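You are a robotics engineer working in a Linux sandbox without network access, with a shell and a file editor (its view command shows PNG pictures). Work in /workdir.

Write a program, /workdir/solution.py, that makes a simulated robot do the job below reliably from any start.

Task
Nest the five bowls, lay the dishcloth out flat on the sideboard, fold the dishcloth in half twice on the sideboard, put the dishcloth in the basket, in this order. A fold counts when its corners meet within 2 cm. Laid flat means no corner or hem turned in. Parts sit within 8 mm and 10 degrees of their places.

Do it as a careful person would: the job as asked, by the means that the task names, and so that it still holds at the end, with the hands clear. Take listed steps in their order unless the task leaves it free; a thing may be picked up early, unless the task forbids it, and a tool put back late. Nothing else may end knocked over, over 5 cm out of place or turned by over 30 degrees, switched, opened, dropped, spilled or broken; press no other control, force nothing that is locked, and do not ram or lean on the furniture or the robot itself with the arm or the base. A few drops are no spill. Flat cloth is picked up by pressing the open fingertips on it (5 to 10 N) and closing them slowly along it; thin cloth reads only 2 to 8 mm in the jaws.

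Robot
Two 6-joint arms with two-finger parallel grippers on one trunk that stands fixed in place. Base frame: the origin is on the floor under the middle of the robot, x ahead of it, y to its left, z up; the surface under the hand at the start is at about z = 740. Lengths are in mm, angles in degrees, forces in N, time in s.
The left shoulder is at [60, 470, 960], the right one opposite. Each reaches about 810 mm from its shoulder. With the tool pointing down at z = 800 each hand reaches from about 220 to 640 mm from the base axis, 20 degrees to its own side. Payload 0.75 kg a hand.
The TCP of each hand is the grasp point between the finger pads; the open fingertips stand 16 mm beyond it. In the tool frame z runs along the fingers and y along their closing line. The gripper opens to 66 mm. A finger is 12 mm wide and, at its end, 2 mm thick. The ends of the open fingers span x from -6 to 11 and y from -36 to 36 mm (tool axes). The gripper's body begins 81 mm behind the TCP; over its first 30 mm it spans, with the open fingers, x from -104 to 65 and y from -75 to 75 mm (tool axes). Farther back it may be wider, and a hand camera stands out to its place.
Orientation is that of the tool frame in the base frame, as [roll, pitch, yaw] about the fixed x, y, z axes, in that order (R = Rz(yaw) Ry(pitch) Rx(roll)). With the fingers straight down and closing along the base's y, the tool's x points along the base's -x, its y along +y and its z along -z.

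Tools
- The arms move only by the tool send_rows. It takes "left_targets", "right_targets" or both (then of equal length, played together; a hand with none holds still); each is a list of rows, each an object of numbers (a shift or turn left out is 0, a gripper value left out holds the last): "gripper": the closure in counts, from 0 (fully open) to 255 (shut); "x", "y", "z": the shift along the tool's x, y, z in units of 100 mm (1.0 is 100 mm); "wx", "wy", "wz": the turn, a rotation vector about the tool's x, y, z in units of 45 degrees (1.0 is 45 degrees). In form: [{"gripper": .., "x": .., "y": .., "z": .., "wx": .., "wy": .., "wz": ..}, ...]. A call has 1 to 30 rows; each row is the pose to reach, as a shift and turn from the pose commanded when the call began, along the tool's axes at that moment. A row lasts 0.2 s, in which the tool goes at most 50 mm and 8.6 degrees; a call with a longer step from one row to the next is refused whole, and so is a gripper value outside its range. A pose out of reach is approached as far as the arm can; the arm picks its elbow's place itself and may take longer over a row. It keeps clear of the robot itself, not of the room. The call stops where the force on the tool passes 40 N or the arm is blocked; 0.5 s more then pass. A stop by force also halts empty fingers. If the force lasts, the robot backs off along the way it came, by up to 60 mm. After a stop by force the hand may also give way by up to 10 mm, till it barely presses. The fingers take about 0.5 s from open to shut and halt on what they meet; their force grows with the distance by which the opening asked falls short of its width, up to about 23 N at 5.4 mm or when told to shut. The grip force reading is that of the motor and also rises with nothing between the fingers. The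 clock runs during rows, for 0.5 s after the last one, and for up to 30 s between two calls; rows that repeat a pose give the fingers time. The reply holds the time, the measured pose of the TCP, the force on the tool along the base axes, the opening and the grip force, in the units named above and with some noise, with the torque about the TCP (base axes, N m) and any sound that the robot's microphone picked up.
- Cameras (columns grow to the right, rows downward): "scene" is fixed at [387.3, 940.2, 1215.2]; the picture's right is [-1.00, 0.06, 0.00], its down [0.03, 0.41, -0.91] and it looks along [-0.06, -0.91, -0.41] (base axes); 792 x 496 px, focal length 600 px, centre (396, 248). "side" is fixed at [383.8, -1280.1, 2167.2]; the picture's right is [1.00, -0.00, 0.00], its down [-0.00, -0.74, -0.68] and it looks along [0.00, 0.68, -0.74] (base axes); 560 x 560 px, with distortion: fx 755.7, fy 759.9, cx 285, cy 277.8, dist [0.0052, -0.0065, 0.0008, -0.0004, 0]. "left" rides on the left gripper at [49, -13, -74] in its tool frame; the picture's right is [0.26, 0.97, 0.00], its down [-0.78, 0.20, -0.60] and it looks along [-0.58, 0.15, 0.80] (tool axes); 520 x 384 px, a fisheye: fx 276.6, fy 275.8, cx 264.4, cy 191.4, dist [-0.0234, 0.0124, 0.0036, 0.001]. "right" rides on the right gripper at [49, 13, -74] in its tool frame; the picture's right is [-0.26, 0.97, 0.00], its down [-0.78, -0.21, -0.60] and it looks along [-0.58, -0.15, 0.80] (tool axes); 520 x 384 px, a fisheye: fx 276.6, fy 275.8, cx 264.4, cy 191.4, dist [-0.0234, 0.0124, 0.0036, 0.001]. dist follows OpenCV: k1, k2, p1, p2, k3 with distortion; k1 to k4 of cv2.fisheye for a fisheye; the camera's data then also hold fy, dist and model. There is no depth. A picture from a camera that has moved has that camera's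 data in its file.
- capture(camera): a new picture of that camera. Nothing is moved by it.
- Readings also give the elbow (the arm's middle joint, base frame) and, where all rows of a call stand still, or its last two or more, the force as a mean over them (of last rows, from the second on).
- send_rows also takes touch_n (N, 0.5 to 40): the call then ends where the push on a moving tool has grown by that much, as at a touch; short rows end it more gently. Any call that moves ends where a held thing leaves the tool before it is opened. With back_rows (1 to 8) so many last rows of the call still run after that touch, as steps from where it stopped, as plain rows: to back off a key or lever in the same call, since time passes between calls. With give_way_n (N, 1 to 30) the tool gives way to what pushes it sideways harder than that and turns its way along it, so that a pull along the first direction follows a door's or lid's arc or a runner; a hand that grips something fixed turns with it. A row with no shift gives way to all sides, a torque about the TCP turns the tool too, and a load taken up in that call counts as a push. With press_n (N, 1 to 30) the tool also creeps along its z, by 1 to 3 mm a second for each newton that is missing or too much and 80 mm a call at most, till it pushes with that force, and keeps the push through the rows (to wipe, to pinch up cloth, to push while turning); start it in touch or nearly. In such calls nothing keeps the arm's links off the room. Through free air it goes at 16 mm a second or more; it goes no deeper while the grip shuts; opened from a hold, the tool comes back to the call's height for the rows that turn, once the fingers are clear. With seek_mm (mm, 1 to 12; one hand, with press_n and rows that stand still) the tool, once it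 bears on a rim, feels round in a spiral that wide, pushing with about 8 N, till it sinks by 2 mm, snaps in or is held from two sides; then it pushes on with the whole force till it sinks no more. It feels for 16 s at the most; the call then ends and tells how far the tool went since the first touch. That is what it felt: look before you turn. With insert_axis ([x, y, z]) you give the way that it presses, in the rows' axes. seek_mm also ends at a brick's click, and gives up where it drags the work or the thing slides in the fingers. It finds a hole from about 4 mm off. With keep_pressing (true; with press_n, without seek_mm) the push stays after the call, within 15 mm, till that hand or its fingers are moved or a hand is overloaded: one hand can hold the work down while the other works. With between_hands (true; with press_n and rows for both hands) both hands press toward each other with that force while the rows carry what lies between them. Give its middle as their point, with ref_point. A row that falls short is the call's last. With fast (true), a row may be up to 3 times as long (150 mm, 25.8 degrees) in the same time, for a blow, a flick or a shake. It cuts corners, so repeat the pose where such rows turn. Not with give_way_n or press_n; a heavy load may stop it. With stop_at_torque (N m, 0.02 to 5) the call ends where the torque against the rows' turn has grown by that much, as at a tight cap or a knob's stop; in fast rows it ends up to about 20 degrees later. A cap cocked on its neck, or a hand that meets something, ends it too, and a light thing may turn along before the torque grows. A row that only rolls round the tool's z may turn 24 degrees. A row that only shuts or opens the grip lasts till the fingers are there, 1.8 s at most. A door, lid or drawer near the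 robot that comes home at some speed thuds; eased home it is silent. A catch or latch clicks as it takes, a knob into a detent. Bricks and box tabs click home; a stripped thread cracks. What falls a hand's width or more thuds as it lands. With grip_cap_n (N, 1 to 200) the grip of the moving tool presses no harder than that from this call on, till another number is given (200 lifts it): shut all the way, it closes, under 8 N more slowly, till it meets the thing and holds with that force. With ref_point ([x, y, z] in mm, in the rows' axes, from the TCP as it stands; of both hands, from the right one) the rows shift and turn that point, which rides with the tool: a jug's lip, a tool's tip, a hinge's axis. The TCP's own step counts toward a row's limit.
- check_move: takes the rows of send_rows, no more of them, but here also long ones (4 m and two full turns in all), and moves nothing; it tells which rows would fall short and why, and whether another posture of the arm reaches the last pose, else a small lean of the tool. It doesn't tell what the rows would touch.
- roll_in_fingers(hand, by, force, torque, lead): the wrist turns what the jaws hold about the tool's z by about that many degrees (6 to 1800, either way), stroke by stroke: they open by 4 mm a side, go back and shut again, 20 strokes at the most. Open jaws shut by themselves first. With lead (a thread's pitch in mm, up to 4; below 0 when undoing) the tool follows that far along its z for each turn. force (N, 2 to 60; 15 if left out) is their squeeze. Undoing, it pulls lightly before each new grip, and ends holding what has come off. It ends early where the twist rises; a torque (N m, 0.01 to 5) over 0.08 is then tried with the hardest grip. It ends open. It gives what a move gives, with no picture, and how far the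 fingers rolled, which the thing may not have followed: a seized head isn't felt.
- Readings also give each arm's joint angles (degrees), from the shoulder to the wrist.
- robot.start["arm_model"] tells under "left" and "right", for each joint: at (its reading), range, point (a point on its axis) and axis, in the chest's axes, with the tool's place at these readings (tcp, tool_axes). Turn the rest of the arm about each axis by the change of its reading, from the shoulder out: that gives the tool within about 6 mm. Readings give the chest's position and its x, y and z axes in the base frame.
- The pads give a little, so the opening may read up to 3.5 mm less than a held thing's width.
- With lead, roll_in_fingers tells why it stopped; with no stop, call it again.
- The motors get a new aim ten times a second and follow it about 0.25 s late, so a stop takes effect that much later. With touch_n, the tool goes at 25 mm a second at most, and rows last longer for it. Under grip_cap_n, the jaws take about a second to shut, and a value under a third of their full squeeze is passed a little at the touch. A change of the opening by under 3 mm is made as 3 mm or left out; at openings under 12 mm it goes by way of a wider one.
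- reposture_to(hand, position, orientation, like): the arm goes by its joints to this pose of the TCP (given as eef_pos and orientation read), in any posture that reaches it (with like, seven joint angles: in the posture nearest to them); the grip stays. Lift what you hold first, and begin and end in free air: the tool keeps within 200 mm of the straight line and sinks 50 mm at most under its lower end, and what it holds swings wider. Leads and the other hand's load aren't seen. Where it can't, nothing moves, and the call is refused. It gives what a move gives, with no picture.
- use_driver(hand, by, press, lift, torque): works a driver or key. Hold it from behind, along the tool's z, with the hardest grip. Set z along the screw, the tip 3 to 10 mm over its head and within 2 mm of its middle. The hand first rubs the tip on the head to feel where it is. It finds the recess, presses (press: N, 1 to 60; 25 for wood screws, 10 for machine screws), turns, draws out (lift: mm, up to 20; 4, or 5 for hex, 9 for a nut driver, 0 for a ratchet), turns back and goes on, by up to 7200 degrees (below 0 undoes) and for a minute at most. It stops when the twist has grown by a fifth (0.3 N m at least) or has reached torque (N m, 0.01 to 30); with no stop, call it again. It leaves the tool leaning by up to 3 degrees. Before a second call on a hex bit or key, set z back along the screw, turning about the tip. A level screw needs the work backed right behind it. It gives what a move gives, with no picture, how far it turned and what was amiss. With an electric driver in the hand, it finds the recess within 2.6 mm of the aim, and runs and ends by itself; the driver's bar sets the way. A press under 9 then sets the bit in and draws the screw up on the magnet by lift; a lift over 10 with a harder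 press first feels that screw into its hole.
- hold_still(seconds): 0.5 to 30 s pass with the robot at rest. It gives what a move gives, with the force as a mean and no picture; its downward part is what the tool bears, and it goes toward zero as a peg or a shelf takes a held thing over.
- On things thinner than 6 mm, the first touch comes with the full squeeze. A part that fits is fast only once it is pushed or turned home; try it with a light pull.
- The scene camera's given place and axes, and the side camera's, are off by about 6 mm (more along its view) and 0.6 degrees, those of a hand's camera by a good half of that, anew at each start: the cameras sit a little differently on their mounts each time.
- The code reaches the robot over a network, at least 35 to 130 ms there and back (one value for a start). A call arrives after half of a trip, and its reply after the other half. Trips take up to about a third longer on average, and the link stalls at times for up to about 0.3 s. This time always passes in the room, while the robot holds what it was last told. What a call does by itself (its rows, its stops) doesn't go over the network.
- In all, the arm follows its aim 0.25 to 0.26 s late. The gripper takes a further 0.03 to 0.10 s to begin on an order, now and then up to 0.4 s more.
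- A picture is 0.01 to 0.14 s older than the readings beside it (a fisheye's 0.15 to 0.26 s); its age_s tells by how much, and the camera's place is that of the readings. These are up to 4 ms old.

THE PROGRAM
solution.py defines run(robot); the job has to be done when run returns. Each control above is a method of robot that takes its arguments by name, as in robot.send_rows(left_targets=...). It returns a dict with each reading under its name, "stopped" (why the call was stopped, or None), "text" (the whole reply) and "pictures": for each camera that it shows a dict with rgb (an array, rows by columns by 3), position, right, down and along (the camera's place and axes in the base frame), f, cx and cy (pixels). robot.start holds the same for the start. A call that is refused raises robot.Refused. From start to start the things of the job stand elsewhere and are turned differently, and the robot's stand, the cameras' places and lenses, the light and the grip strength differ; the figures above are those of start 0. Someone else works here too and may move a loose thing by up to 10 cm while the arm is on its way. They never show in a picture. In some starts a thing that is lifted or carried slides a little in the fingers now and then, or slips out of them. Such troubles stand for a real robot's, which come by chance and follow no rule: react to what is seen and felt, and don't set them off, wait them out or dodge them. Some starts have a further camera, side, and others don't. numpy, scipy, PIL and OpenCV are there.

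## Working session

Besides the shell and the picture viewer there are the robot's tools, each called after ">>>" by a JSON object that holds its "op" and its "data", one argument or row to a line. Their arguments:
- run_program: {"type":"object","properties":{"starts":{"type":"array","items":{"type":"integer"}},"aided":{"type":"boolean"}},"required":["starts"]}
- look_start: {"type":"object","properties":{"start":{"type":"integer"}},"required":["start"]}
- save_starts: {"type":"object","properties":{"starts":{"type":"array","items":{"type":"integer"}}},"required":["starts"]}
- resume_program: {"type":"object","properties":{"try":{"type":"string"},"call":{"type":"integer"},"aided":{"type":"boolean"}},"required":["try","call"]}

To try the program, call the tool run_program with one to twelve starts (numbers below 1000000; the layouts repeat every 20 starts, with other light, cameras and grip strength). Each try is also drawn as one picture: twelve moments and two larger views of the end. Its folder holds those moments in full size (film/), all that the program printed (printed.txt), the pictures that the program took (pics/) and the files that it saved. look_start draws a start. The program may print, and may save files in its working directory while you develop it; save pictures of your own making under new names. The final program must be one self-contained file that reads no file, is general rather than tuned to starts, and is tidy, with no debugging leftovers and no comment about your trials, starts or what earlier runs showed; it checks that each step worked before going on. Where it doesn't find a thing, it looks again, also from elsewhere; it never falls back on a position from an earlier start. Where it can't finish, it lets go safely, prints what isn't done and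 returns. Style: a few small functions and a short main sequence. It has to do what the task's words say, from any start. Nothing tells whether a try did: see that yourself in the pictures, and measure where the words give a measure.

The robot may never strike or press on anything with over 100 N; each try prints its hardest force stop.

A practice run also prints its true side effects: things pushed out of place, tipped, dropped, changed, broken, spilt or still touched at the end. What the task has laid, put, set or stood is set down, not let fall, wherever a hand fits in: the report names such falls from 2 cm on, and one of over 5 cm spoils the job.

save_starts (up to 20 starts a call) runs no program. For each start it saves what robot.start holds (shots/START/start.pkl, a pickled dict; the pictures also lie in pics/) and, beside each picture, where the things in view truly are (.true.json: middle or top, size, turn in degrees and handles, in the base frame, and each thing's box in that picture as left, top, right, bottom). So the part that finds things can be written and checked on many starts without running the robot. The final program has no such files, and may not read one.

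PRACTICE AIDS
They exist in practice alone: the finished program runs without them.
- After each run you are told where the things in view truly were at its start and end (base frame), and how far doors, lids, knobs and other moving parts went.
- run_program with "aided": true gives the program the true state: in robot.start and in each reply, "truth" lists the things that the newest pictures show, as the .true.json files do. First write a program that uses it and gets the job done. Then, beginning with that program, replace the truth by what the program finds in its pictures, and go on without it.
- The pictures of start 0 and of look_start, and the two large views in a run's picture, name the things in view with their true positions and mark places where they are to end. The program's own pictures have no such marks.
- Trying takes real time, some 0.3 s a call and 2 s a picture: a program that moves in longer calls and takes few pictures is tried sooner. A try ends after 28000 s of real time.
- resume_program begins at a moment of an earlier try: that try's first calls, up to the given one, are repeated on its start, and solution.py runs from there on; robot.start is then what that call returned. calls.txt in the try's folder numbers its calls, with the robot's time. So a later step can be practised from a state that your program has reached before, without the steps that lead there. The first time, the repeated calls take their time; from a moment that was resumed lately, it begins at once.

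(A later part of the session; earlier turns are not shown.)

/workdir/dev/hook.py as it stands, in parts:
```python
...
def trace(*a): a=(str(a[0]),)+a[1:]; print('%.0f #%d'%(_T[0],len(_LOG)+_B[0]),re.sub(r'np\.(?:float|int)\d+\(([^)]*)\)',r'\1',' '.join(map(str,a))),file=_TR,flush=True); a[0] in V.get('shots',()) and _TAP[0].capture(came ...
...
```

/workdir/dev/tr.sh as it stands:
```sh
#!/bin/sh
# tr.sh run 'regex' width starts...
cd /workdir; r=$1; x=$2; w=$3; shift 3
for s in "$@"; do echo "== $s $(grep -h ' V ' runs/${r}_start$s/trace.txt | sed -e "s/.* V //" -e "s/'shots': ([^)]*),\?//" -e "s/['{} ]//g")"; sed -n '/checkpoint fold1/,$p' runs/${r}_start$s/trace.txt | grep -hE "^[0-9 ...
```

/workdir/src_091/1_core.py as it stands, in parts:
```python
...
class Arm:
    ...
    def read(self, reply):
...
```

```bash
cd /workdir; sh dev/tr.sh 092 'raised|traced|in|spread|hang|turn|hover|low|out|UNFINISHED' 118 124 125 126 127 131 138 140 141 144 | sed -e 's/ NL \[\([0-9-]*\),\([0-9-]*\),\([0-9]*\)\] NR \[\([0-9-]*\),\([0-9-]*\),\([0-9]*\)\]/ \1,\2,\3 \4,\5,\6/' -e 's/| GAPS//' -e 's/^hang.*\] \[\(.*\)  /hang /'
```

```text
== 124 way:0
raised  [-10,-1,1] [2,4,1] 464,133,741 466,-227,741
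traced  [-8,-2,10] [2,4,1] 469,132,741 466,-227,741
in 2.5 [-1.1  0.3 -1.8] [[23.9,14.1],[12.7,18.4]]  [-8,-2,10] [1,4,1] 479,126,762 466,-227,741
spread 103  [-10,-1,6] [2,4,1] 475,123,862 461,-182,741
hang [-9,-2,4] [9,-26,4] 476,207,1088 446,176,744
turn [449. -81. 879.]  [-9,-1,5] [18,-11,-1] 468,-67,889 433,104,742
hover [455.  99. 743.] 0 [[-22,5],[-4,-5]] | SP 87.1 at [456,90,779] [[18,-8,36],[-23,14,-37],[-5,4,-38],[9,-10,40]]
low [440.  80. 754.] | SP 35.7 at [449,96,754] [[12,-1,10],[-16,6,-11],[2,-3,-13],[3,-3,14]]
out | SP 41 at [455,102,742] [[17,2,0],[-24,4,0],[-2,-8,0],[8,2,2]]
== 125 way:0
raised  [-13,3,1] [3,5,1] 473,129,741 463,-230,741
traced  [-11,2,11] [3,4,1] 477,131,745 462,-227,741
in 2.5 [-1.9  3.5 -7.7] [[18.5,16.1],[5.8,24.9]]  [-10,2,12] [4,5,1] 481,126,759 461,-227,741
spread 109  [-14,5,8] [3,5,1] 477,127,855 457,-178,741
hang [-15,3,8] [13,-28,10] 477,209,1090 461,174,745
turn [457. -80. 880.]  [-13,5,7] [40,-25,0] 473,-65,889 424,110,741
hover [469.  86. 743.] 6 [[-44,22],[-4,-2]]  [-14,4,7] [40,-24,0] 477,80,814 425,108,741
low [457.  65. 754.] | SP 63.8 at [454,91,754] [[20,-9,10],[-33,18,-13],[7,-5,-13],[5,-5,17]]
out | SP 48.9 at [455,103,747] [[14,1,4],[-32,11,-6],[10,-14,-6],[7,1,8]]
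UNFINISHED a fold did not come out even
== 126 way:1
raised  [-1,-5,7] [3,1,1] 450,140,746 470,-221,741
traced  [-6,-4,3] [3,1,1] 459,142,751 469,-216,741
in 2.5 [-0.2  1.1 -4.3] [[12.2,26.9],[5.1,25.3]]  [-5,-5,4] [3,1,1] 466,136,769 469,-216,741
spread 105  [-7,-2,1] [3,1,1] 466,133,867 466,-173,741
hang [-6,-1,1] [4,-31,1] 466,214,1093 458,193,747
turn [453. -81. 883.]  [-8,-2,3] [15,-3,-2] 464,-59,896 446,104,743
hover [465. 100. 743.] -1 [[-19,4],[-4,1]] | SP 81.2 at [458,95,781] [[7,-7,38],[-12,9,-38],[3,6,-40],[1,-8,40]]
low [449.  81. 754.] | SP 29.1 at [455,102,755] [[5,0,12],[-8,2,-12],[6,-2,-14],[-2,0,14]]
out | SP 16.1 at [457,110,743] [[5,6,-1],[-9,-2,-1],[5,-6,-2],[0,2,3]]
== 127 way:1
raised  [-6,-1,10] [7,6,1] 448,137,746 466,-223,741
traced  [-8,-1,7] [8,5,1] 458,136,749 465,-221,741
in 2.5 [-1.2 -0.5 -1.6] [[14.9,20.7],[3.4,25.2]]  [-9,-1,9] [8,5,1] 467,129,769 465,-221,741
spread 102  [-12,2,5] [7,6,1] 465,125,867 460,-176,741
hang [-10,1,5] [16,-36,7] 466,209,1089 442,179,745
turn [451. -80. 882.]  [-10,2,5] [40,-19,-1] 463,-63,894 418,103,742
hover [464.  88. 743.] 8 [[-45,15],[-6,-4]] | SP 88.3 at [449,88,780] [[15,-6,36],[-30,15,-38],[9,-4,-38],[6,-4,40]]
low [451.  66. 754.] | SP 58.1 at [444,91,755] [[17,-6,11],[-32,14,-13],[9,-4,-14],[7,-5,16]]
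out | SP 46.7 at [446,99,743] [[13,0,-2],[-33,8,-2],[9,-10,-2],[12,2,6]]
UNFINISHED a fold did not come out even
== 131 way:1
raised  [-7,0,7] [4,4,1] 462,129,745 463,-230,741
traced  [-6,1,7] [4,5,1] 468,127,748 463,-230,741
in 2.5 [-3.1 -0.3 -5. ] [[17.6,19.1],[9.7,24.6]]  [-6,1,8] [4,5,1] 475,122,765 463,-230,741
spread 104  [-10,2,6] [4,4,1] 470,126,863 463,-181,741
hang [-7,2,6] [15,-27,9] 471,208,1087 458,173,742
turn [453. -80. 879.]  [-7,3,6] [29,-15,-1] 468,-64,889 445,107,742
hover [473.  94. 743.] 0 [[-27,13],[1,-2]] | SP 83.8 at [463,91,780] [[7,-10,34],[-17,16,-38],[11,1,-38],[-1,-7,42]]
low [457.  76. 754.] | SP 37.9 at [464,96,754] [[8,-4,10],[-18,10,-12],[10,-4,-13],[0,-2,16]]
out | SP 32.7 at [465,104,742] [[8,0,-2],[-19,6,0],[10,-9,-2],[2,2,2]]
== 138 way:1
raised  [-6,2,8] [5,6,1] 472,130,745 467,-230,741
traced  [-5,0,7] [5,6,1] 473,132,747 467,-228,741
in 2.4 [ 0.3  5.5 -7.2] [[17.3,14.6],[10.3,18.8]]  [-5,0,7] [5,6,1] 477,129,761 467,-226,741
spread 110  [-7,2,5] [4,6,1] 477,128,856 467,-181,741
hang [-5,2,5] [13,-23,8] 475,203,1088 461,168,742
turn [455. -82. 880.]  [-5,3,5] [18,-12,0] 469,-70,887 469,119,741
hover [460. 123. 743.] 10 [[9,-4],[27,-17]] | SP 86.3 at [474,95,778] [[-1,-19,35],[-5,24,-37],[13,11,-37],[-6,-15,40]
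low [449. 101. 755.] | SP 42.6 at [468,114,753] [[-8,0,9],[2,5,-11],[19,-8,-12],[-12,3,15]]
out | SP 35.3 at [474,121,743] [[-9,5,0],[2,0,-1],[19,-12,-2],[-11,6,3]]
== 140 way:0
raised  [-1,1,2] [-1,5,2] 479,135,741 468,-226,741
traced  [0,0,4] [-1,5,2] 480,138,742 467,-223,741
in 2.4 [-4.8 -0.3 -4.6] [[35.7,21.1],[35.3,22.6]]  [2,-2,5] [0,5,2] 489,140,755 465,-219,741
spread 104  [3,-5,9] [-2,4,2] 474,132,853 475,-174,741
hang [3,-7,9] [36,-20,10] 480,213,1086 471,193,752
turn [449. -79. 875.]  [3,-3,4] [33,-15,-3] 478,-57,882 476,105,744
hover [466. 108. 743.] 0 [[11,-4],[44,-20]] | SP 82.6 at [488,92,780] [[-7,-4,34],[-11,12,-36],[22,-4,-38],[-5,-6,40]]
low [451.  90. 753.] | SP 44 at [484,105,754] [[-6,8,10],[-10,0,-10],[22,-15,-12],[-6,8,12]]
out | SP 44.2 at [489,112,742] [[-3,12,0],[-12,-5,0],[21,-21,0],[-6,14,0]]
== 141 way:0
raised  [-12,0,1] [2,2,1] 453,137,741 465,-222,741
traced  [-10,-2,9] [2,3,1] 459,136,750 465,-222,741
in 1.6 [ 4.8  8.8 -6.9] [[2.2,17.7],[-10.4,21.4]]  [-11,-1,7] [2,3,1] 462,129,766 465,-222,741
spread 119  [-14,2,4] [2,3,1] 474,133,853 465,-179,741
hang [-14,1,3] [29,-10,1] 470,209,1087 420,174,741
turn [468. -80. 880.]  [-14,2,3] [46,-28,0] 470,-64,887 413,133,741
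hover [463. 103. 743.] -7 [[-50,30],[-4,2]]  [-14,2,3] [46,-28,0] 471,81,814 413,133,741
low [445.  85. 754.] | SP 52.1 at [437,110,752] [[11,-10,10],[-26,20,-12],[18,-6,-12],[-3,-6,14]]
out | SP 52.5 at [438,116,748] [[9,-3,9],[-26,15,-7],[19,-12,-7],[-1,0,4]]
== 144 way:0
raised  [-7,-3,2] [1,0,2] 458,135,741 470,-223,741
traced  [-6,-4,6] [0,0,2] 467,134,746 470,-223,741
in 2.4 [-0.9  1.5 -2.8] [[19.4,19.2],[11.1,20.4]]  [-6,-3,6] [0,1,2] 476,127,767 469,-223,741
spread 101  [-7,0,3] [1,0,2] 468,124,866 468,-174,741
hang [-5,0,3] [5,-21,1] 469,206,1089 440,179,745
turn [450. -79. 877.]  [-5,1,4] [21,-17,-1] 464,-66,888 420,110,742
hover [444.  97. 743.] 0 [[-25,13],[-3,-4]]  [-4,1,4] [22,-17,-1] 466,80,815 419,110,742
low [430.  77. 753.] | SP 36.5 at [437,94,754] [[8,-4,10],[-17,12,-12],[5,-6,-13],[3,-2,14]]
out | SP 27.8 at [437,102,742] [[7,4,-1],[-16,6,-1],[6,-11,-1],[4,2,3]]
```

```bash
cd /workdir && ls runs/092_start127/pics | grep scene | tr '\n' ' '; python3 - <<'E'
import cv2,glob,numpy as np
rows=[]
for s in (124,127,131,141):
    d='/workdir/runs/092_start%d/pics/'%s; sc=sorted(glob.glob(d+'*_scene.png')); L=[]
    for f in sc[-3:]:
        im=cv2.imread(f)[60:400,220:560]; im=cv2.resize(im,(380,380),interpolation=cv2.INTER_CUBIC); cv2.putText(im,'%d %s'%(s,f[-13:-4]),(5,16),0,0.5,(0,255,255),1); L.append(im)
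    n=int(sc[-1][-13:-10]); f=[f for f in sorted(glob.glob(d+'*_right.png')) if int(f[-13:-10])>n][0]
    L.append(cv2.imread(f)[:380,30:490]); rows.append(np.hstack(L))
cv2.imwrite('/workdir/v/a.jpg',(255*(np.vstack(rows)/255.)**0.75).astype(np.uint8),[1,90])
E
```

```text
000_scene.json 000_scene.png 261_scene.json 261_scene.png 269_scene.json 269_scene.png 307_scene.json 307_scene.png 311_scene.json 311_scene.png 316_scene.json 316_scene.png 322_scene.json 322_scene.png 348_scene.json 348_scene.png 
```

View /workdir/v/a.jpg

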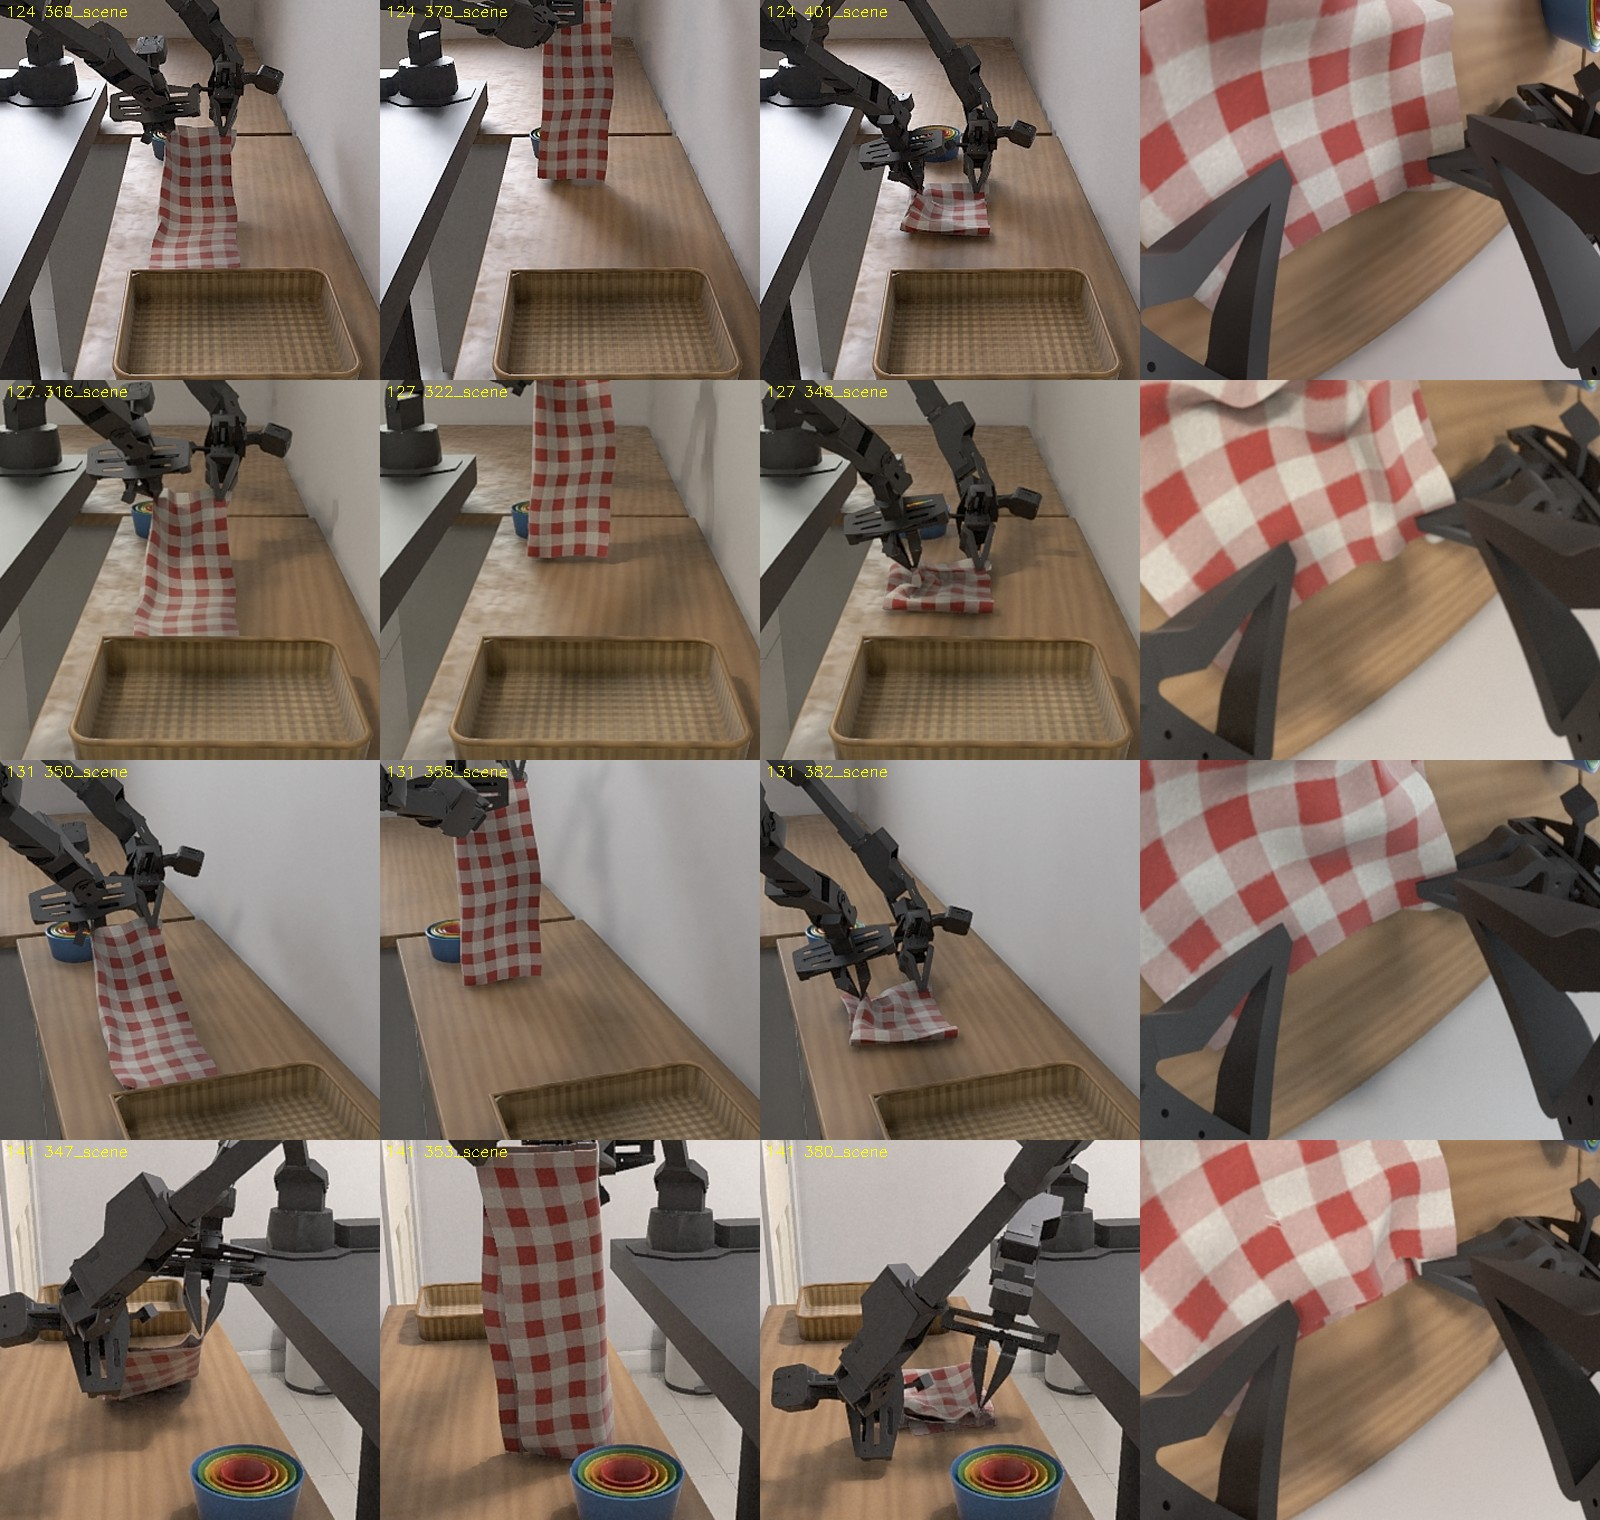

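```bash
cd /workdir && cat > dev/tail.py <<'E'
import re,glob,sys,numpy as np
for r in sorted(sum([glob.glob('runs/%s_start*'%b) for b in sys.argv[1:]],[])):
    t=open(r+'/trace.txt').read()
    if 'checkpoint fold1' not in t: continue
    t=t[t.index('checkpoint fold1'):]; out=[]
    for k in ('checkpoint fold1',' spread ',' hang ',' turn '):
        m=re.search(k+r'.*?GAPS (\[.*?\]) (\[.*?\]) NL \[.*?\] NR (\[.*?\])',t)
        if m: out.append(k.split()[-1][:2]+' '+(m[1]+m[2]+(m[3] if k in(' hang ',' turn ') else '')).replace(' ',''))
    m=re.search(r' out \| SPREAD (\S+)',t)
    print(r[5:8],r[-3:],*out[1:],m[1] if m else '')
E
python3 dev/tail.py 089 090; grep -h "turn\|hang\|glide" runs/087*/trace.txt | cut -c1-130 | head -20
```

```text
089 124 sp [-7,20,23][-1,3,2] ha [-8,15,24][-2,-31,-8][522,203,789] tu [-10,18,21][-3,1,-2][522,53,743] 
089 125 sp [-3,-9,-6][0,-3,1] ha [-3,-9,-7][-14,-30,0][442,176,741] tu [-3,-9,-6][0,4,-2][433,108,743] 30.5
089 126 sp [3,-17,-11][2,-1,2] ha [3,-13,-13][-24,-30,-2][452,177,743] tu [3,-16,-10][1,-13,-2][422,115,743] 33.2
089 127 sp [0,-6,-2][2,2,1] ha [1,-5,-2][-6,-22,0][450,185,741] tu [1,-5,-1][-1,-4,-2][446,114,743] 39.6
089 128 sp [0,-12,-6][2,2,1] ha [0,-11,-9][-18,-23,0][436,185,741] tu [-1,-12,-6][2,-8,-2][417,111,743] 22.3
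089 129 sp [-2,-5,-3][1,3,1] ha [-2,-5,-4][-1,-11,0][441,167,741] tu [-2,-5,-3][4,-9,-1][419,124,742] 30.1
089 130 sp [-1,-10,-3][21,3,0] ha [0,-10,-5][13,-29,-2][442,188,743] tu [0,-10,-4][19,0,-2][461,116,743] 19.1
089 131 sp [-5,-12,-8][-1,3,2] ha [-2,-11,-11][-4,-7,0][439,181,741] tu [-2,-12,-7][0,-11,-2][416,119,743] 30.3
089 132 sp [-4,-13,-8][2,2,1] ha [-3,-10,-10][-27,-24,0][455,175,741] tu [-2,-12,-8][-21,5,0][449,114,741] 21.4
089 133 sp [-2,-6,-3][2,2,1] ha [-1,-6,-4][-6,-21,-3][468,185,744] tu [0,-5,-2][2,-4,-1][455,110,742] 18.7
089 134 sp [2,-3,0][4,2,1] ha [3,-2,1][-10,-21,-3][501,185,750] tu [4,-1,1][0,-3,-2][488,117,743] 24.2
089 135 sp [0,-5,-2][2,3,1] ha [1,-5,-3][-14,-27,-1][464,188,742] tu [1,-4,-2][0,-4,-2][460,114,743] 19.0
090 136 sp [9,-15,-9][-3,-6,1] ha [8,-14,-12][-12,-45,-9][466,191,750] tu [7,-16,-10][-3,10,-2][470,121,743] 29.8
090 137 sp [3,-17,-19][-42,-5,-28] ha [3,-17,-20][-52,3,-22][478,163,763] tu [1,-22,-14][-25,5,0][480,98,741] 32.6
090 139 sp [13,2,4][-25,20,-27] ha [13,2,4][-29,26,-28][486,143,771] tu [13,3,4][-40,29,0][501,83,741] 62.2
090 140 
090 141 
090 142 sp [0,-22,-39][1,1,1] ha [-21,-10,-80][-10,-9,0][439,186,741] tu [-19,-12,-62][-19,1,0][431,130,741] 65.3
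090 143 sp [11,-23,-21][-49,-21,-26] ha [10,-22,-22][-54,-9,-26][494,173,767] tu [10,-25,-18][-39,22,0][489,87,741] 44.8
090 144 sp [4,-13,-8][15,1,1] ha [5,-10,-9][-8,-21,-7][464,181,751] tu [6,-12,-6][2,-5,-1][452,105,742] 30.1
090 145 sp [10,-21,-17][-42,-7,-31] ha [10,-20,-17][-37,14,-30][509,150,774] tu [7,-24,-14][-32,26,0][509,64,741] 74.2
090 146 sp [-2,-16,-9][2,0,2] ha [-3,-15,-12][-24,-21,-3][454,204,747] tu [-4,-16,-8][0,-8,-1][446,133,742] 18.5
090 147 sp [17,-16,-13][-48,30,-47] ha [19,-15,-14][-68,-1,-46][521,168,793] tu [20,-17,-12][-68,57,0][519,40,741] 
433 #310 A hang | GAPS [2, -6, -4] [-2, -23, -3] NL [467, 220, 1098] NR [442, 204, 751] top 1110 open 0.08
449 #319 B hang | GAPS [2, -6, -5] [-2, -18, -4] NL [467, 179, 1093] NR [438, 163, 746] top 1106 open 0.08
465 #328 C hang | GAPS [1, -6, -4] [0, -18, -4] NL [467, 240, 1098] NR [445, 223, 751] top 1109 open 0.07
481 #337 D hang | GAPS [1, -6, -5] [1, -18, -5] NL [466, 220, 1098] NR [442, 204, 751] top 1109 open 0.08
```

```bash
cd /workdir && for s in 124 125 126 127 131 141; do grep -h -m1 ' low ' runs/092_start$s/trace.txt | sed -e 's/.*GAPS//' -e 's/NL.*top/top/'; grep -h 'checkpoint fold1' runs/092_start$s/trace.txt | sed -e 's/.*GAPS/      /' -e 's/NL.*top/top/'; done; python3 - <<'E'
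import cv2,glob,numpy as np,re
rows=[]
for s in (124,125,127,141):
    d='/workdir/runs/092_start%d/pics/'%s; sc=sorted(glob.glob(d+'*_scene.png')); n=int(sc[4][-13:-10]); L=[]
    fl=[f for f in sorted(glob.glob(d+'*_left.png')) if int(f[-12:-9])<=n+1][-3:]
    for f in fl: L.append(cv2.imread(f)[:380,40:440])
    im=cv2.imread(sc[4])[170:350,290:490]; L.append(cv2.resize(im,(420,380),interpolation=cv2.INTER_CUBIC)); rows.append(np.hstack(L))
cv2.imwrite('/workdir/v/a.jpg',(255*(np.vstack(rows)/255.)**0.75).astype(np.uint8),[1,90])
E
```

```text
 [4, -3, 1] [2, 4, 1] top 764 open 0.50
       [3, -3, 1] [2, 3, 1] top 757 open 0.52
 [1, 1, 2] [3, 5, 1] top 763 open 0.51
       [2, 1, 2] [3, 4, 1] top 757 open 0.52
 [2, -1, 1] [3, 1, 1] top 765 open 0.50
       [2, -1, 1] [2, 1, 1] top 757 open 0.51
 [0, 1, 2] [8, 6, 1] top 764 open 0.50
       [1, 1, 2] [8, 5, 1] top 757 open 0.51
 [3, 2, 2] [4, 4, 1] top 762 open 0.51
       [3, 2, 2] [4, 5, 1] top 756 open 0.52
 [3, -1, 1] [2, 2, 1] top 761 open 0.50
       [3, -1, 1] [1, 2, 1] top 757 open 0.51
```

View /workdir/v/a.jpg

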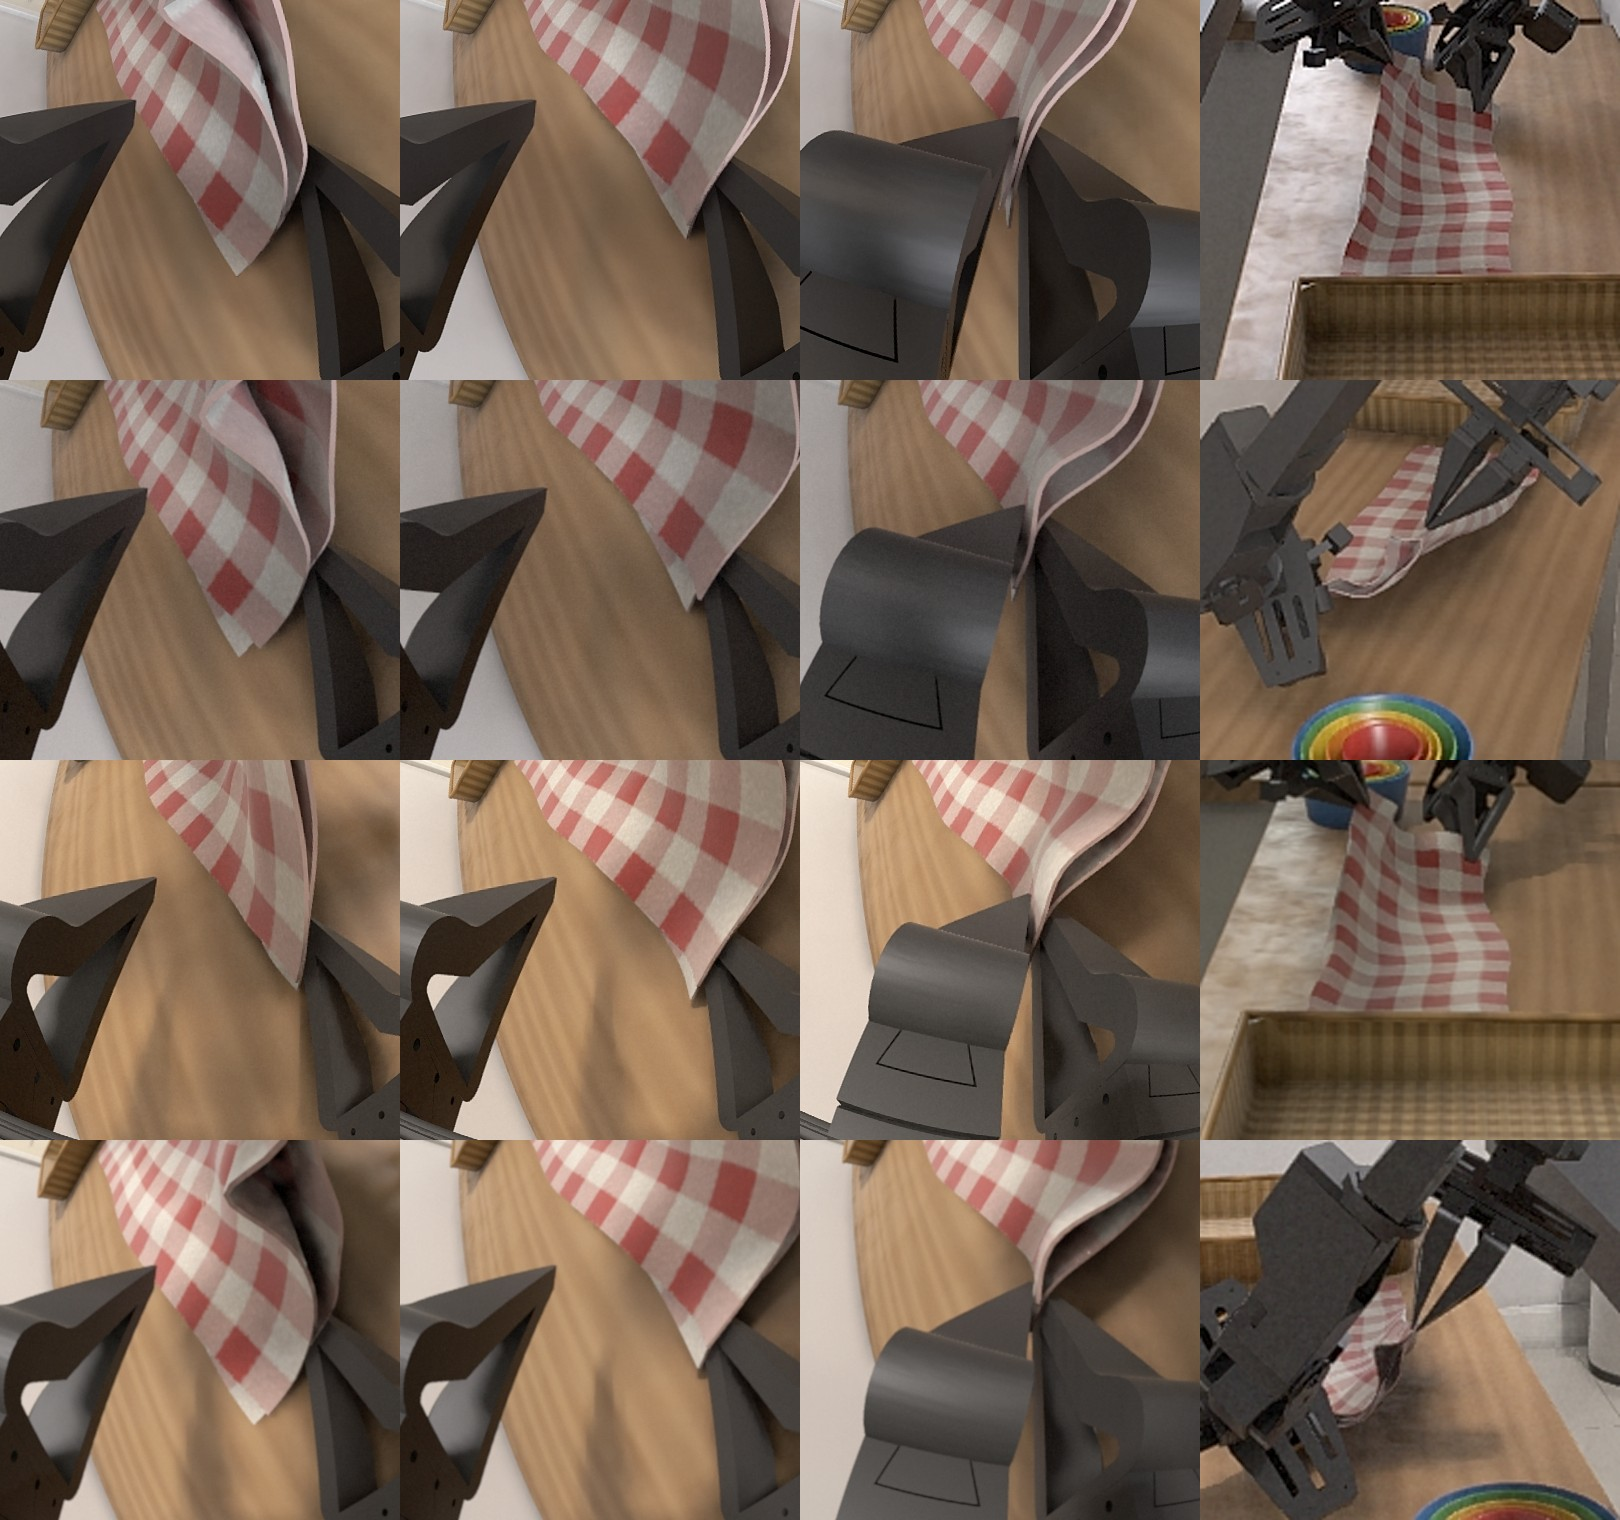

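```bash
cd /workdir && for s in 130 136 146 124; do echo == $s; sed -n '/checkpoint flat/,/checkpoint fold1/p' runs/092_start$s/trace.txt | cut -d' ' -f2- | sed -e 's/, /,/g' -e 's/ top.*//' | grep -v '^#[0-9]* hem' | cut -c1-175; done; python3 - <<'E'
import cv2,glob,numpy as np,re
rows=[]
for s in (130,136,146,124):
    d='/workdir/runs/092_start%d/pics/'%s; sc=sorted(glob.glob(d+'*_scene.png')); n=int(sc[1][-13:-10]); L=[]
    for side in ('left','right'):
        fl=sorted(glob.glob(d+'*_%s.png'%side)); num=[int(f.split('/')[-1][:3]) for f in fl]
        i=max(k for k in range(len(fl)) if num[k]<n)
        for f in (fl[i],fl[i+1]):
            im=cv2.imread(f)[0:300,60:460]; cv2.putText(im,'%d %s'%(s,f.split('/')[-1][:-4]),(5,16),0,0.5,(0,255,255),1); L.append(im)
    rows.append(np.hstack(L))
cv2.imwrite('/workdir/v/a.jpg',(255*(np.vstack(rows)/255.)**0.75).astype(np.uint8),[1,90])
E
```

```text
== 130
#211 checkpoint flat | [[283,182,744],[285,-173,741],[559,-174,741],[559,185,741]]
#224 press [([1.2,0.4,0.9],10.8,-0.28),([0.5,-0.3,0.5],8.2,-0.02)]
#225 closed [(2.4,10.6),(2.2,10.6)] | [[306,186,742],[310,-175,741],[536,-174,741],[536,185,741]]
#232 hang | GAPS [16,-2,0] [26,3,4] NL [499,131,763] NR [497,-226,761]
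#240 low [[2.8,-3.5,2.4],[2.0,1.0,2.7]] | GAPS [1,-1,1] [1,2,1] NL [474,134,741] NR [474,-227,741]
#243 checkpoint fold1 | GAPS [1,-1,1] [1,2,1] NL [474,134,741] NR [474,-227,741]
== 136
#220 checkpoint flat | [[272,184,743],[277,-169,741],[550,-165,741],[548,192,741]]
#230 press [([-2.0,-1.0,-2.8],11.8,0.16),([1.7,0.3,1.8],11.3,0.05)]
#232 press [([-1.4,-1.6,-2.9],8.5,0.16),([2.4,-1.0,1.8],13.2,0.24)]
#233 !! send_rows stopped in row 1 (right hand): the held thing left the tool; the commanded pose is now the measured one
#233 closed [(4.3,1.4),(4.7,1.9)] | [[305,194,743],[289,-167,741],[521,-169,741],[532,190,741]]
#241 hang | [[319,185,744],[317,-175,741],[489,-190,741],[514,168,741]]
#249 low [[6.5,0.0,5.9],[0.3,0.3,1.2]] | [[319,185,744],[317,-175,741],[489,-190,741],[514,168,741]]
#252 checkpoint fold1 | [[319,185,744],[317,-175,741],[489,-190,741],[514,168,741]]
== 146
#224 checkpoint flat | [[273,185,743],[278,-170,741],[552,-169,741],[551,190,741]]
#233 press [([-3.7,0.3,-1.4],14.1,0.12),([1.8,-0.8,0.6],8.2,0.21)]
#235 press [([-4.4,0.8,-1.3],10.9,-0.09),([1.5,-1.3,0.6],13.6,0.11)]
#236 !! send_rows stopped in row 1 (right hand): the held thing left the tool; the commanded pose is now the measured one
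#236 closed [(4.1,-1.1),(3.6,3.4)] | [[297,186,744],[295,-175,741],[517,-174,741],[530,185,741]]
#243 hang | [[527,162,772],[296,-75,741],[509,-109,741],[545,151,776]]
#251 low [[5.3,-3.8,2.9],[6.4,5.5,2.7]] | [[459,158,741],[296,-77,741],[509,-109,741],[449,172,750]]
#254 checkpoint fold1 | [[459,165,741],[296,-77,741],[509,-109,741],[451,176,748]]
== 124
#254 checkpoint flat | [[279,180,743],[280,-176,741],[554,-181,741],[558,178,741]]
#267 press [([0.1,-0.3,1.5],11.2,-0.27),([-0.5,-1.3,-0.1],11.4,-0.04)]
#268 closed [(5.0,6.7),(2.5,8.9)] | [[300,182,742],[299,-179,741],[535,-179,741],[529,180,741]]
#275 hang | GAPS [18,-5,0] [20,3,3] NL [490,128,761] NR [495,-228,758]
#283 low [[0.4,-0.0,2.5],[-2.2,1.8,2.0]] | GAPS [4,-3,1] [2,4,1] NL [466,133,741] NR [466,-227,741]
#286 checkpoint fold1 | GAPS [3,-3,1] [2,3,1] NL [466,133,741] NR [466,-227,741]
```

View /workdir/v/a.jpg

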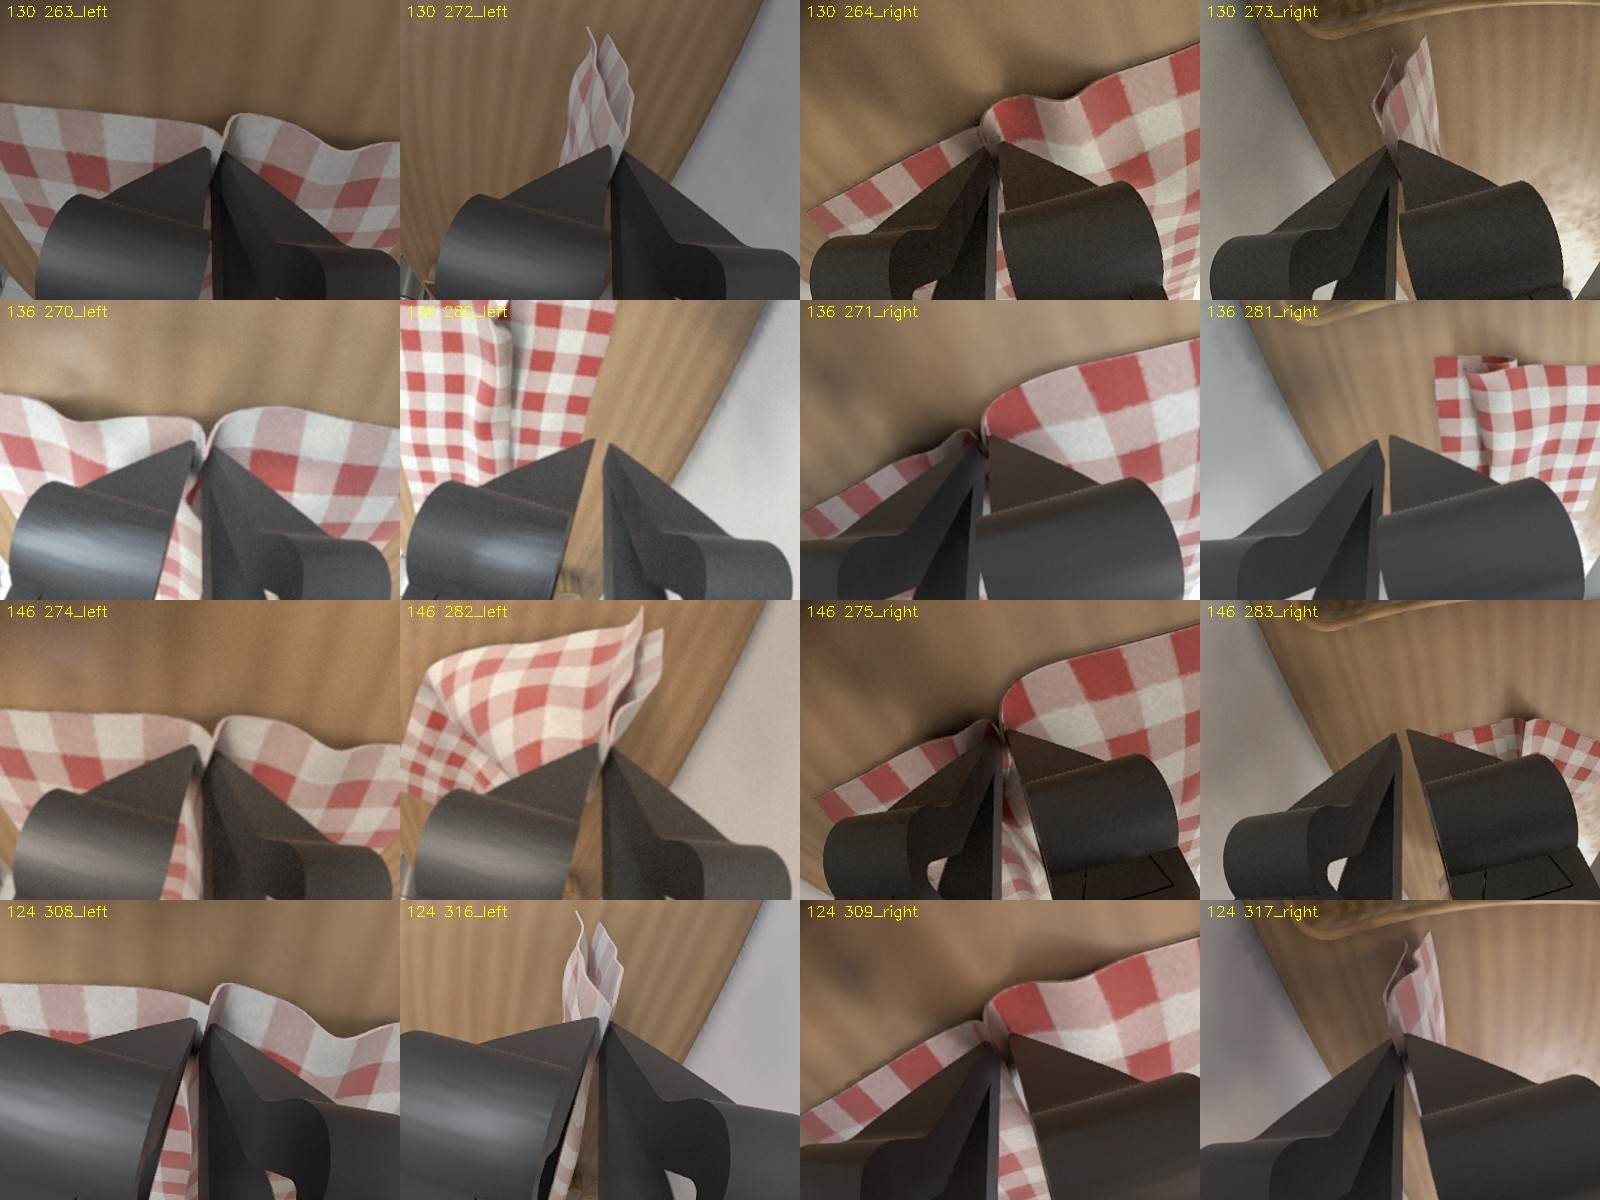

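```bash
cd /workdir && cat > dev/pin.py <<'E'
import re,glob,sys,pickle,numpy as np
for r in sorted(sum([glob.glob('runs/%s_start*'%b) for b in sys.argv[1:]],[])):
    t=open(r+'/trace.txt').read(); p=re.findall(r'#(\d+) press (.*)',t); c=re.search(r'#(\d+) closed',t); f=re.search(r'checkpoint fold1 \| (?:GAPS (\[.*?\]) (\[.*?\]))?',t)
    if not p or not c: continue
    log=pickle.load(open(r+'/log.pkl','rb'))[0]
    seq=[(l[2]['right_width'],l[2]['left_width']) for l in log[int(p[0][0]):int(c[1])+1] if l[0]=='send_rows']
    g=log[int(c[1])-1][2]; F=re.findall(r'\],\s*([-\d.]+),',p[0][1])
    print(r[5:8],r[-3:],'F',','.join(F),'w',' '.join('%.1f/%.1f'%s for s in seq),'gf',g['right_gripper_force'],g['left_gripper_force'],(f[1]+f[2]).replace(' ','') if f and f[1] else '-')
E
python3 dev/pin.py 089 090 092
```

```text
089 124 F 9.1,12.4 w 2.5/2.5 2.5/2.5 gf 16.9 14.7 [2,-7,2][-1,6,2]
089 125 F 10.4,8.3 w 2.5/7.0 2.5/7.0 2.5/7.0 3.4/3.4 3.4/3.4 gf 0.3 1.6 [4,-5,1][-2,-5,1]
089 126 F 11.8,9.7 w 2.5/2.9 2.5/2.7 gf 15.9 10.0 [10,-7,1][2,0,2]
089 127 F 9.1,9.8 w 2.3/2.5 2.3/2.3 gf 32.6 23.0 [0,0,2][1,2,1]
089 128 F 13.4,10.1 w 2.2/2.2 2.2/2.2 gf 33.0 32.7 [0,1,2][1,2,1]
089 129 F 10.2,10.4 w 7.2/2.4 7.2/2.4 2.2/2.4 1.9/2.4 gf 26.2 26.0 [1,2,2][1,3,1]
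089 130 F 11.2,9.0 w 2.7/7.0 2.7/7.0 2.7/7.0 4.6/2.2 2.4/2.2 gf 4.8 33.0 [5,3,2][23,4,0]
089 131 F 10.5,13.4 w 7.2/2.2 7.2/2.2 7.2/2.2 2.9/2.2 2.9/2.2 gf 2.7 30.6 [1,0,2][-1,4,2]
089 132 F 10.4,11.9 w 8.1/11.8 8.1/7.8 8.1/7.4 2.2/2.2 2.2/2.2 gf 31.3 31.3 [2,0,1][1,2,1]
089 133 F 12.1,11.4 w 2.3/2.3 2.3/2.3 gf 28.9 29.1 [0,1,2][2,2,1]
089 134 F 14.1,11.1 w 2.3/2.6 2.0/2.6 gf 33.7 17.1 [1,1,2][3,5,1]
089 135 F 9.5,10.4 w 2.5/2.3 2.5/2.3 gf 16.9 22.6 [1,1,2][2,4,1]
090 136 F 8.2,11.1 w 2.3/2.0 2.3/2.0 gf 21.9 31.5 [35,-9,0][-3,-5,1]
090 137 F 11.6,9.6 w 2.3/2.7 2.3/2.5 gf 24.0 9.7 [3,-2,1][2,1,1]
090 139 F 12.4,12.1 w 15.7/16.8 15.7/16.8 15.7/16.8 2.1/2.4 2.1/2.4 gf 27.3 31.4 [2,-1,2][2,3,1]
090 140 F 9.2,12.9 w 2.0/2.4 2.0/2.4 gf 25.0 26.1 [1,-1,2][-8,0,2]
090 141 F 11.6,15.9 w 2.2/2.6 2.2/2.2 gf 31.8 25.8 [3,-3,1][2,1,1]
090 142 F 11.4,9.2 w 2.3/2.3 2.3/2.3 gf 29.9 29.8 [0,-1,2][1,0,2]
090 143 F 12.2,9.6 w 7.4/2.2 7.3/2.2 2.1/2.2 2.1/2.2 gf 22.0 33.2 [4,0,2][-3,-1,2]
090 144 F 14.9,10.4 w 2.4/7.7 2.4/7.7 2.4/7.7 2.4/7.7 2.4/7.7 2.4/7.7 2.4/7.7 2.1/2.1 gf 32.8 5.1 [3,-1,1][13,2,1]
090 145 F 12.6,12.0 w 2.3/2.3 2.3/2.3 gf 31.9 32.2 [4,-2,1][1,3,1]
090 146 F 9.4,9.6 w 5.6/6.0 5.6/2.1 2.3/2.0 2.2/2.0 gf 16.8 23.8 [27,-1,0][1,0,2]
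090 147 F 9.9,10.3 w 11.5/8.2 7.7/8.2 7.7/8.2 1.9/2.2 1.9/2.2 gf 32.0 32.7 [3,1,2][-5,-1,2]
092 124 F 11.2,11.4 w 5.0/2.5 gf 2.9 23.1 [3,-3,1][2,3,1]
092 125 F 11.9,13.8 w 16.0/16.0 16.0/16.0 2.0/2.2 gf 33.6 32.8 [2,1,2][3,4,1]
092 126 F 8.7,14.6 w 2.5/2.5 gf 25.2 25.7 [2,-1,1][2,1,1]
092 127 F 12.7,13.4 w 7.0/2.3 7.0/2.3 2.5/2.3 gf 14.2 32.5 [1,1,2][8,5,1]
092 130 F 10.8,8.2 w 2.4/2.2 gf 33.0 33.1 [1,-1,1][1,2,1]
092 131 F 14.5,9.6 w 6.5/2.2 2.2/2.2 2.2/2.2 2.2/2.2 2.2/2.2 gf 27.8 29.7 [3,2,2][4,5,1]
092 136 F 11.8,11.3 w 7.0/7.8 7.0/7.8 4.3/4.7 gf 0.1 0.2 -
092 138 F 9.9,8.7 w 2.2/2.4 gf 22.2 24.4 [0,3,2][5,6,1]
092 140 F 8.8,8.9 w 2.4/2.4 gf 26.8 28.5 [1,1,2][-1,5,2]
092 141 F 10.5,10.9 w 2.2/2.2 gf 33.2 32.7 [3,-1,1][1,2,1]
092 144 F 10.1,13.7 w 2.4/2.4 gf 27.3 22.5 [6,-7,2][1,1,2]
092 146 F 14.1,8.2 w 7.6/2.5 7.5/2.5 4.1/3.6 gf 0.1 1.4 -
```

```bash
cd /workdir && python3 - <<'E'
import re,pickle
for r in ('092_start125','092_start136','090_start144'):
    t=open('runs/'+r+'/trace.txt').read(); p=re.findall(r'#(\d+) press (.*)',t); c=re.search(r'#(\d+) closed',t)
    log=pickle.load(open('runs/'+r+'/log.pkl','rb'))[0]
    print('==',r)
    for l in log[int(p[0][0])-1:int(c[1])+1][:6]:
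        d=l[2]
        if l[0]!='send_rows': continue
        print(d['t'],d['right_width'],d['left_width'],d['right_gripper_force'],d['left_gripper_force'],d['stopped'],[x[:150] for x in d['text'].split('\n') if not x.startswith(('t:','left_','right_','chest'))])
E
sed -n 268,274p runs/092_start125/calls.txt | cut -c1-200
```

```text
== 092_start125
321.8 40.9 40.3 0.1 0.0 None ["left joints allow a turn about the tool's z of: [100.0, -240.0]", "right joints allow a turn about the tool's z of: [220.0, -120.0]"]
323.8 16.0 16.0 0.1 0.0 stopped in row 3 (left hand): the held thing left the tool; the commanded pose is now the measured one ["left joints allow a turn about the tool's z of: [100.0, -240.0]", "right joints allow a turn about the tool's z of: [220.0, -120.0]", 'stopped in row 3 (left hand): the held thing left the tool; the commanded pose is now the measured one']
324.8 16.0 16.0 0.1 0.0 None ["left joints allow a turn about the tool's z of: [100.0, -240.0]", "right joints allow a turn about the tool's z of: [220.0, -120.0]"]
326.1 2.0 2.2 33.6 32.8 None ["left joints allow a turn about the tool's z of: [100.0, -240.0]", "right joints allow a turn about the tool's z of: [220.0, -120.0]"]
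== 092_start136
315.2 40.6 41.0 0.0 0.4 None ["left joints allow a turn about the tool's z of: [100.0, -240.0]", "right joints allow a turn about the tool's z of: [220.0, -130.0]"]
322.4 7.0 7.8 4.6 6.5 None ["left joints allow a turn about the tool's z of: [100.0, -240.0]", "right joints allow a turn about the tool's z of: [220.0, -130.0]"]
323.3 7.0 7.8 4.0 6.4 None ["left joints allow a turn about the tool's z of: [100.0, -240.0]", "right joints allow a turn about the tool's z of: [220.0, -130.0]"]
324.6 4.3 4.7 0.1 0.2 stopped in row 1 (right hand): the held thing left the tool; the commanded pose is now the measured one ["left joints allow a turn about the tool's z of: [100.0, -240.0]", "right joints allow a turn about the tool's z of: [220.0, -130.0]", 'stopped in row 1 (right hand): the held thing left the tool; the commanded pose is now the measured one']
== 090_start144
335.2 40.9 40.9 0.0 0.0 None ["left joints allow a turn about the tool's z of: [100.0, -240.0]", "right joints allow a turn about the tool's z of: [220.0, -130.0]"]
342.4 2.4 7.7 32.7 4.8 None ["left joints allow a turn about the tool's z of: [100.0, -240.0]", "right joints allow a turn about the tool's z of: [220.0, -130.0]"]
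343.4 2.4 7.7 32.7 4.5 None ["left joints allow a turn about the tool's z of: [100.0, -240.0]", "right joints allow a turn about the tool's z of: [220.0, -130.0]"]
344.4 2.4 7.7 32.6 5.0 None ["left joints allow a turn about the tool's z of: [100.0, -240.0]", "right joints allow a turn about the tool's z of: [220.0, -130.0]"]
345.4 2.4 7.7 32.8 5.5 None ["left joints allow a turn about the tool's z of: [100.0, -240.0]", "right joints allow a turn about the tool's z of: [220.0, -130.0]"]
356.0 2.4 7.7 33.0 4.5 None ["left joints allow a turn about the tool's z of: [100.0, -240.0]", "right joints allow a turn about the tool's z of: [220.0, -130.0]"]
268 372.8 s send_rows
269 373.9 s send_rows
270 374.9 s send_rows
271 376.1 s send_rows
272 377.0 s send_rows
273 378.0 s send_rows
274 380.5 s send_rows
```

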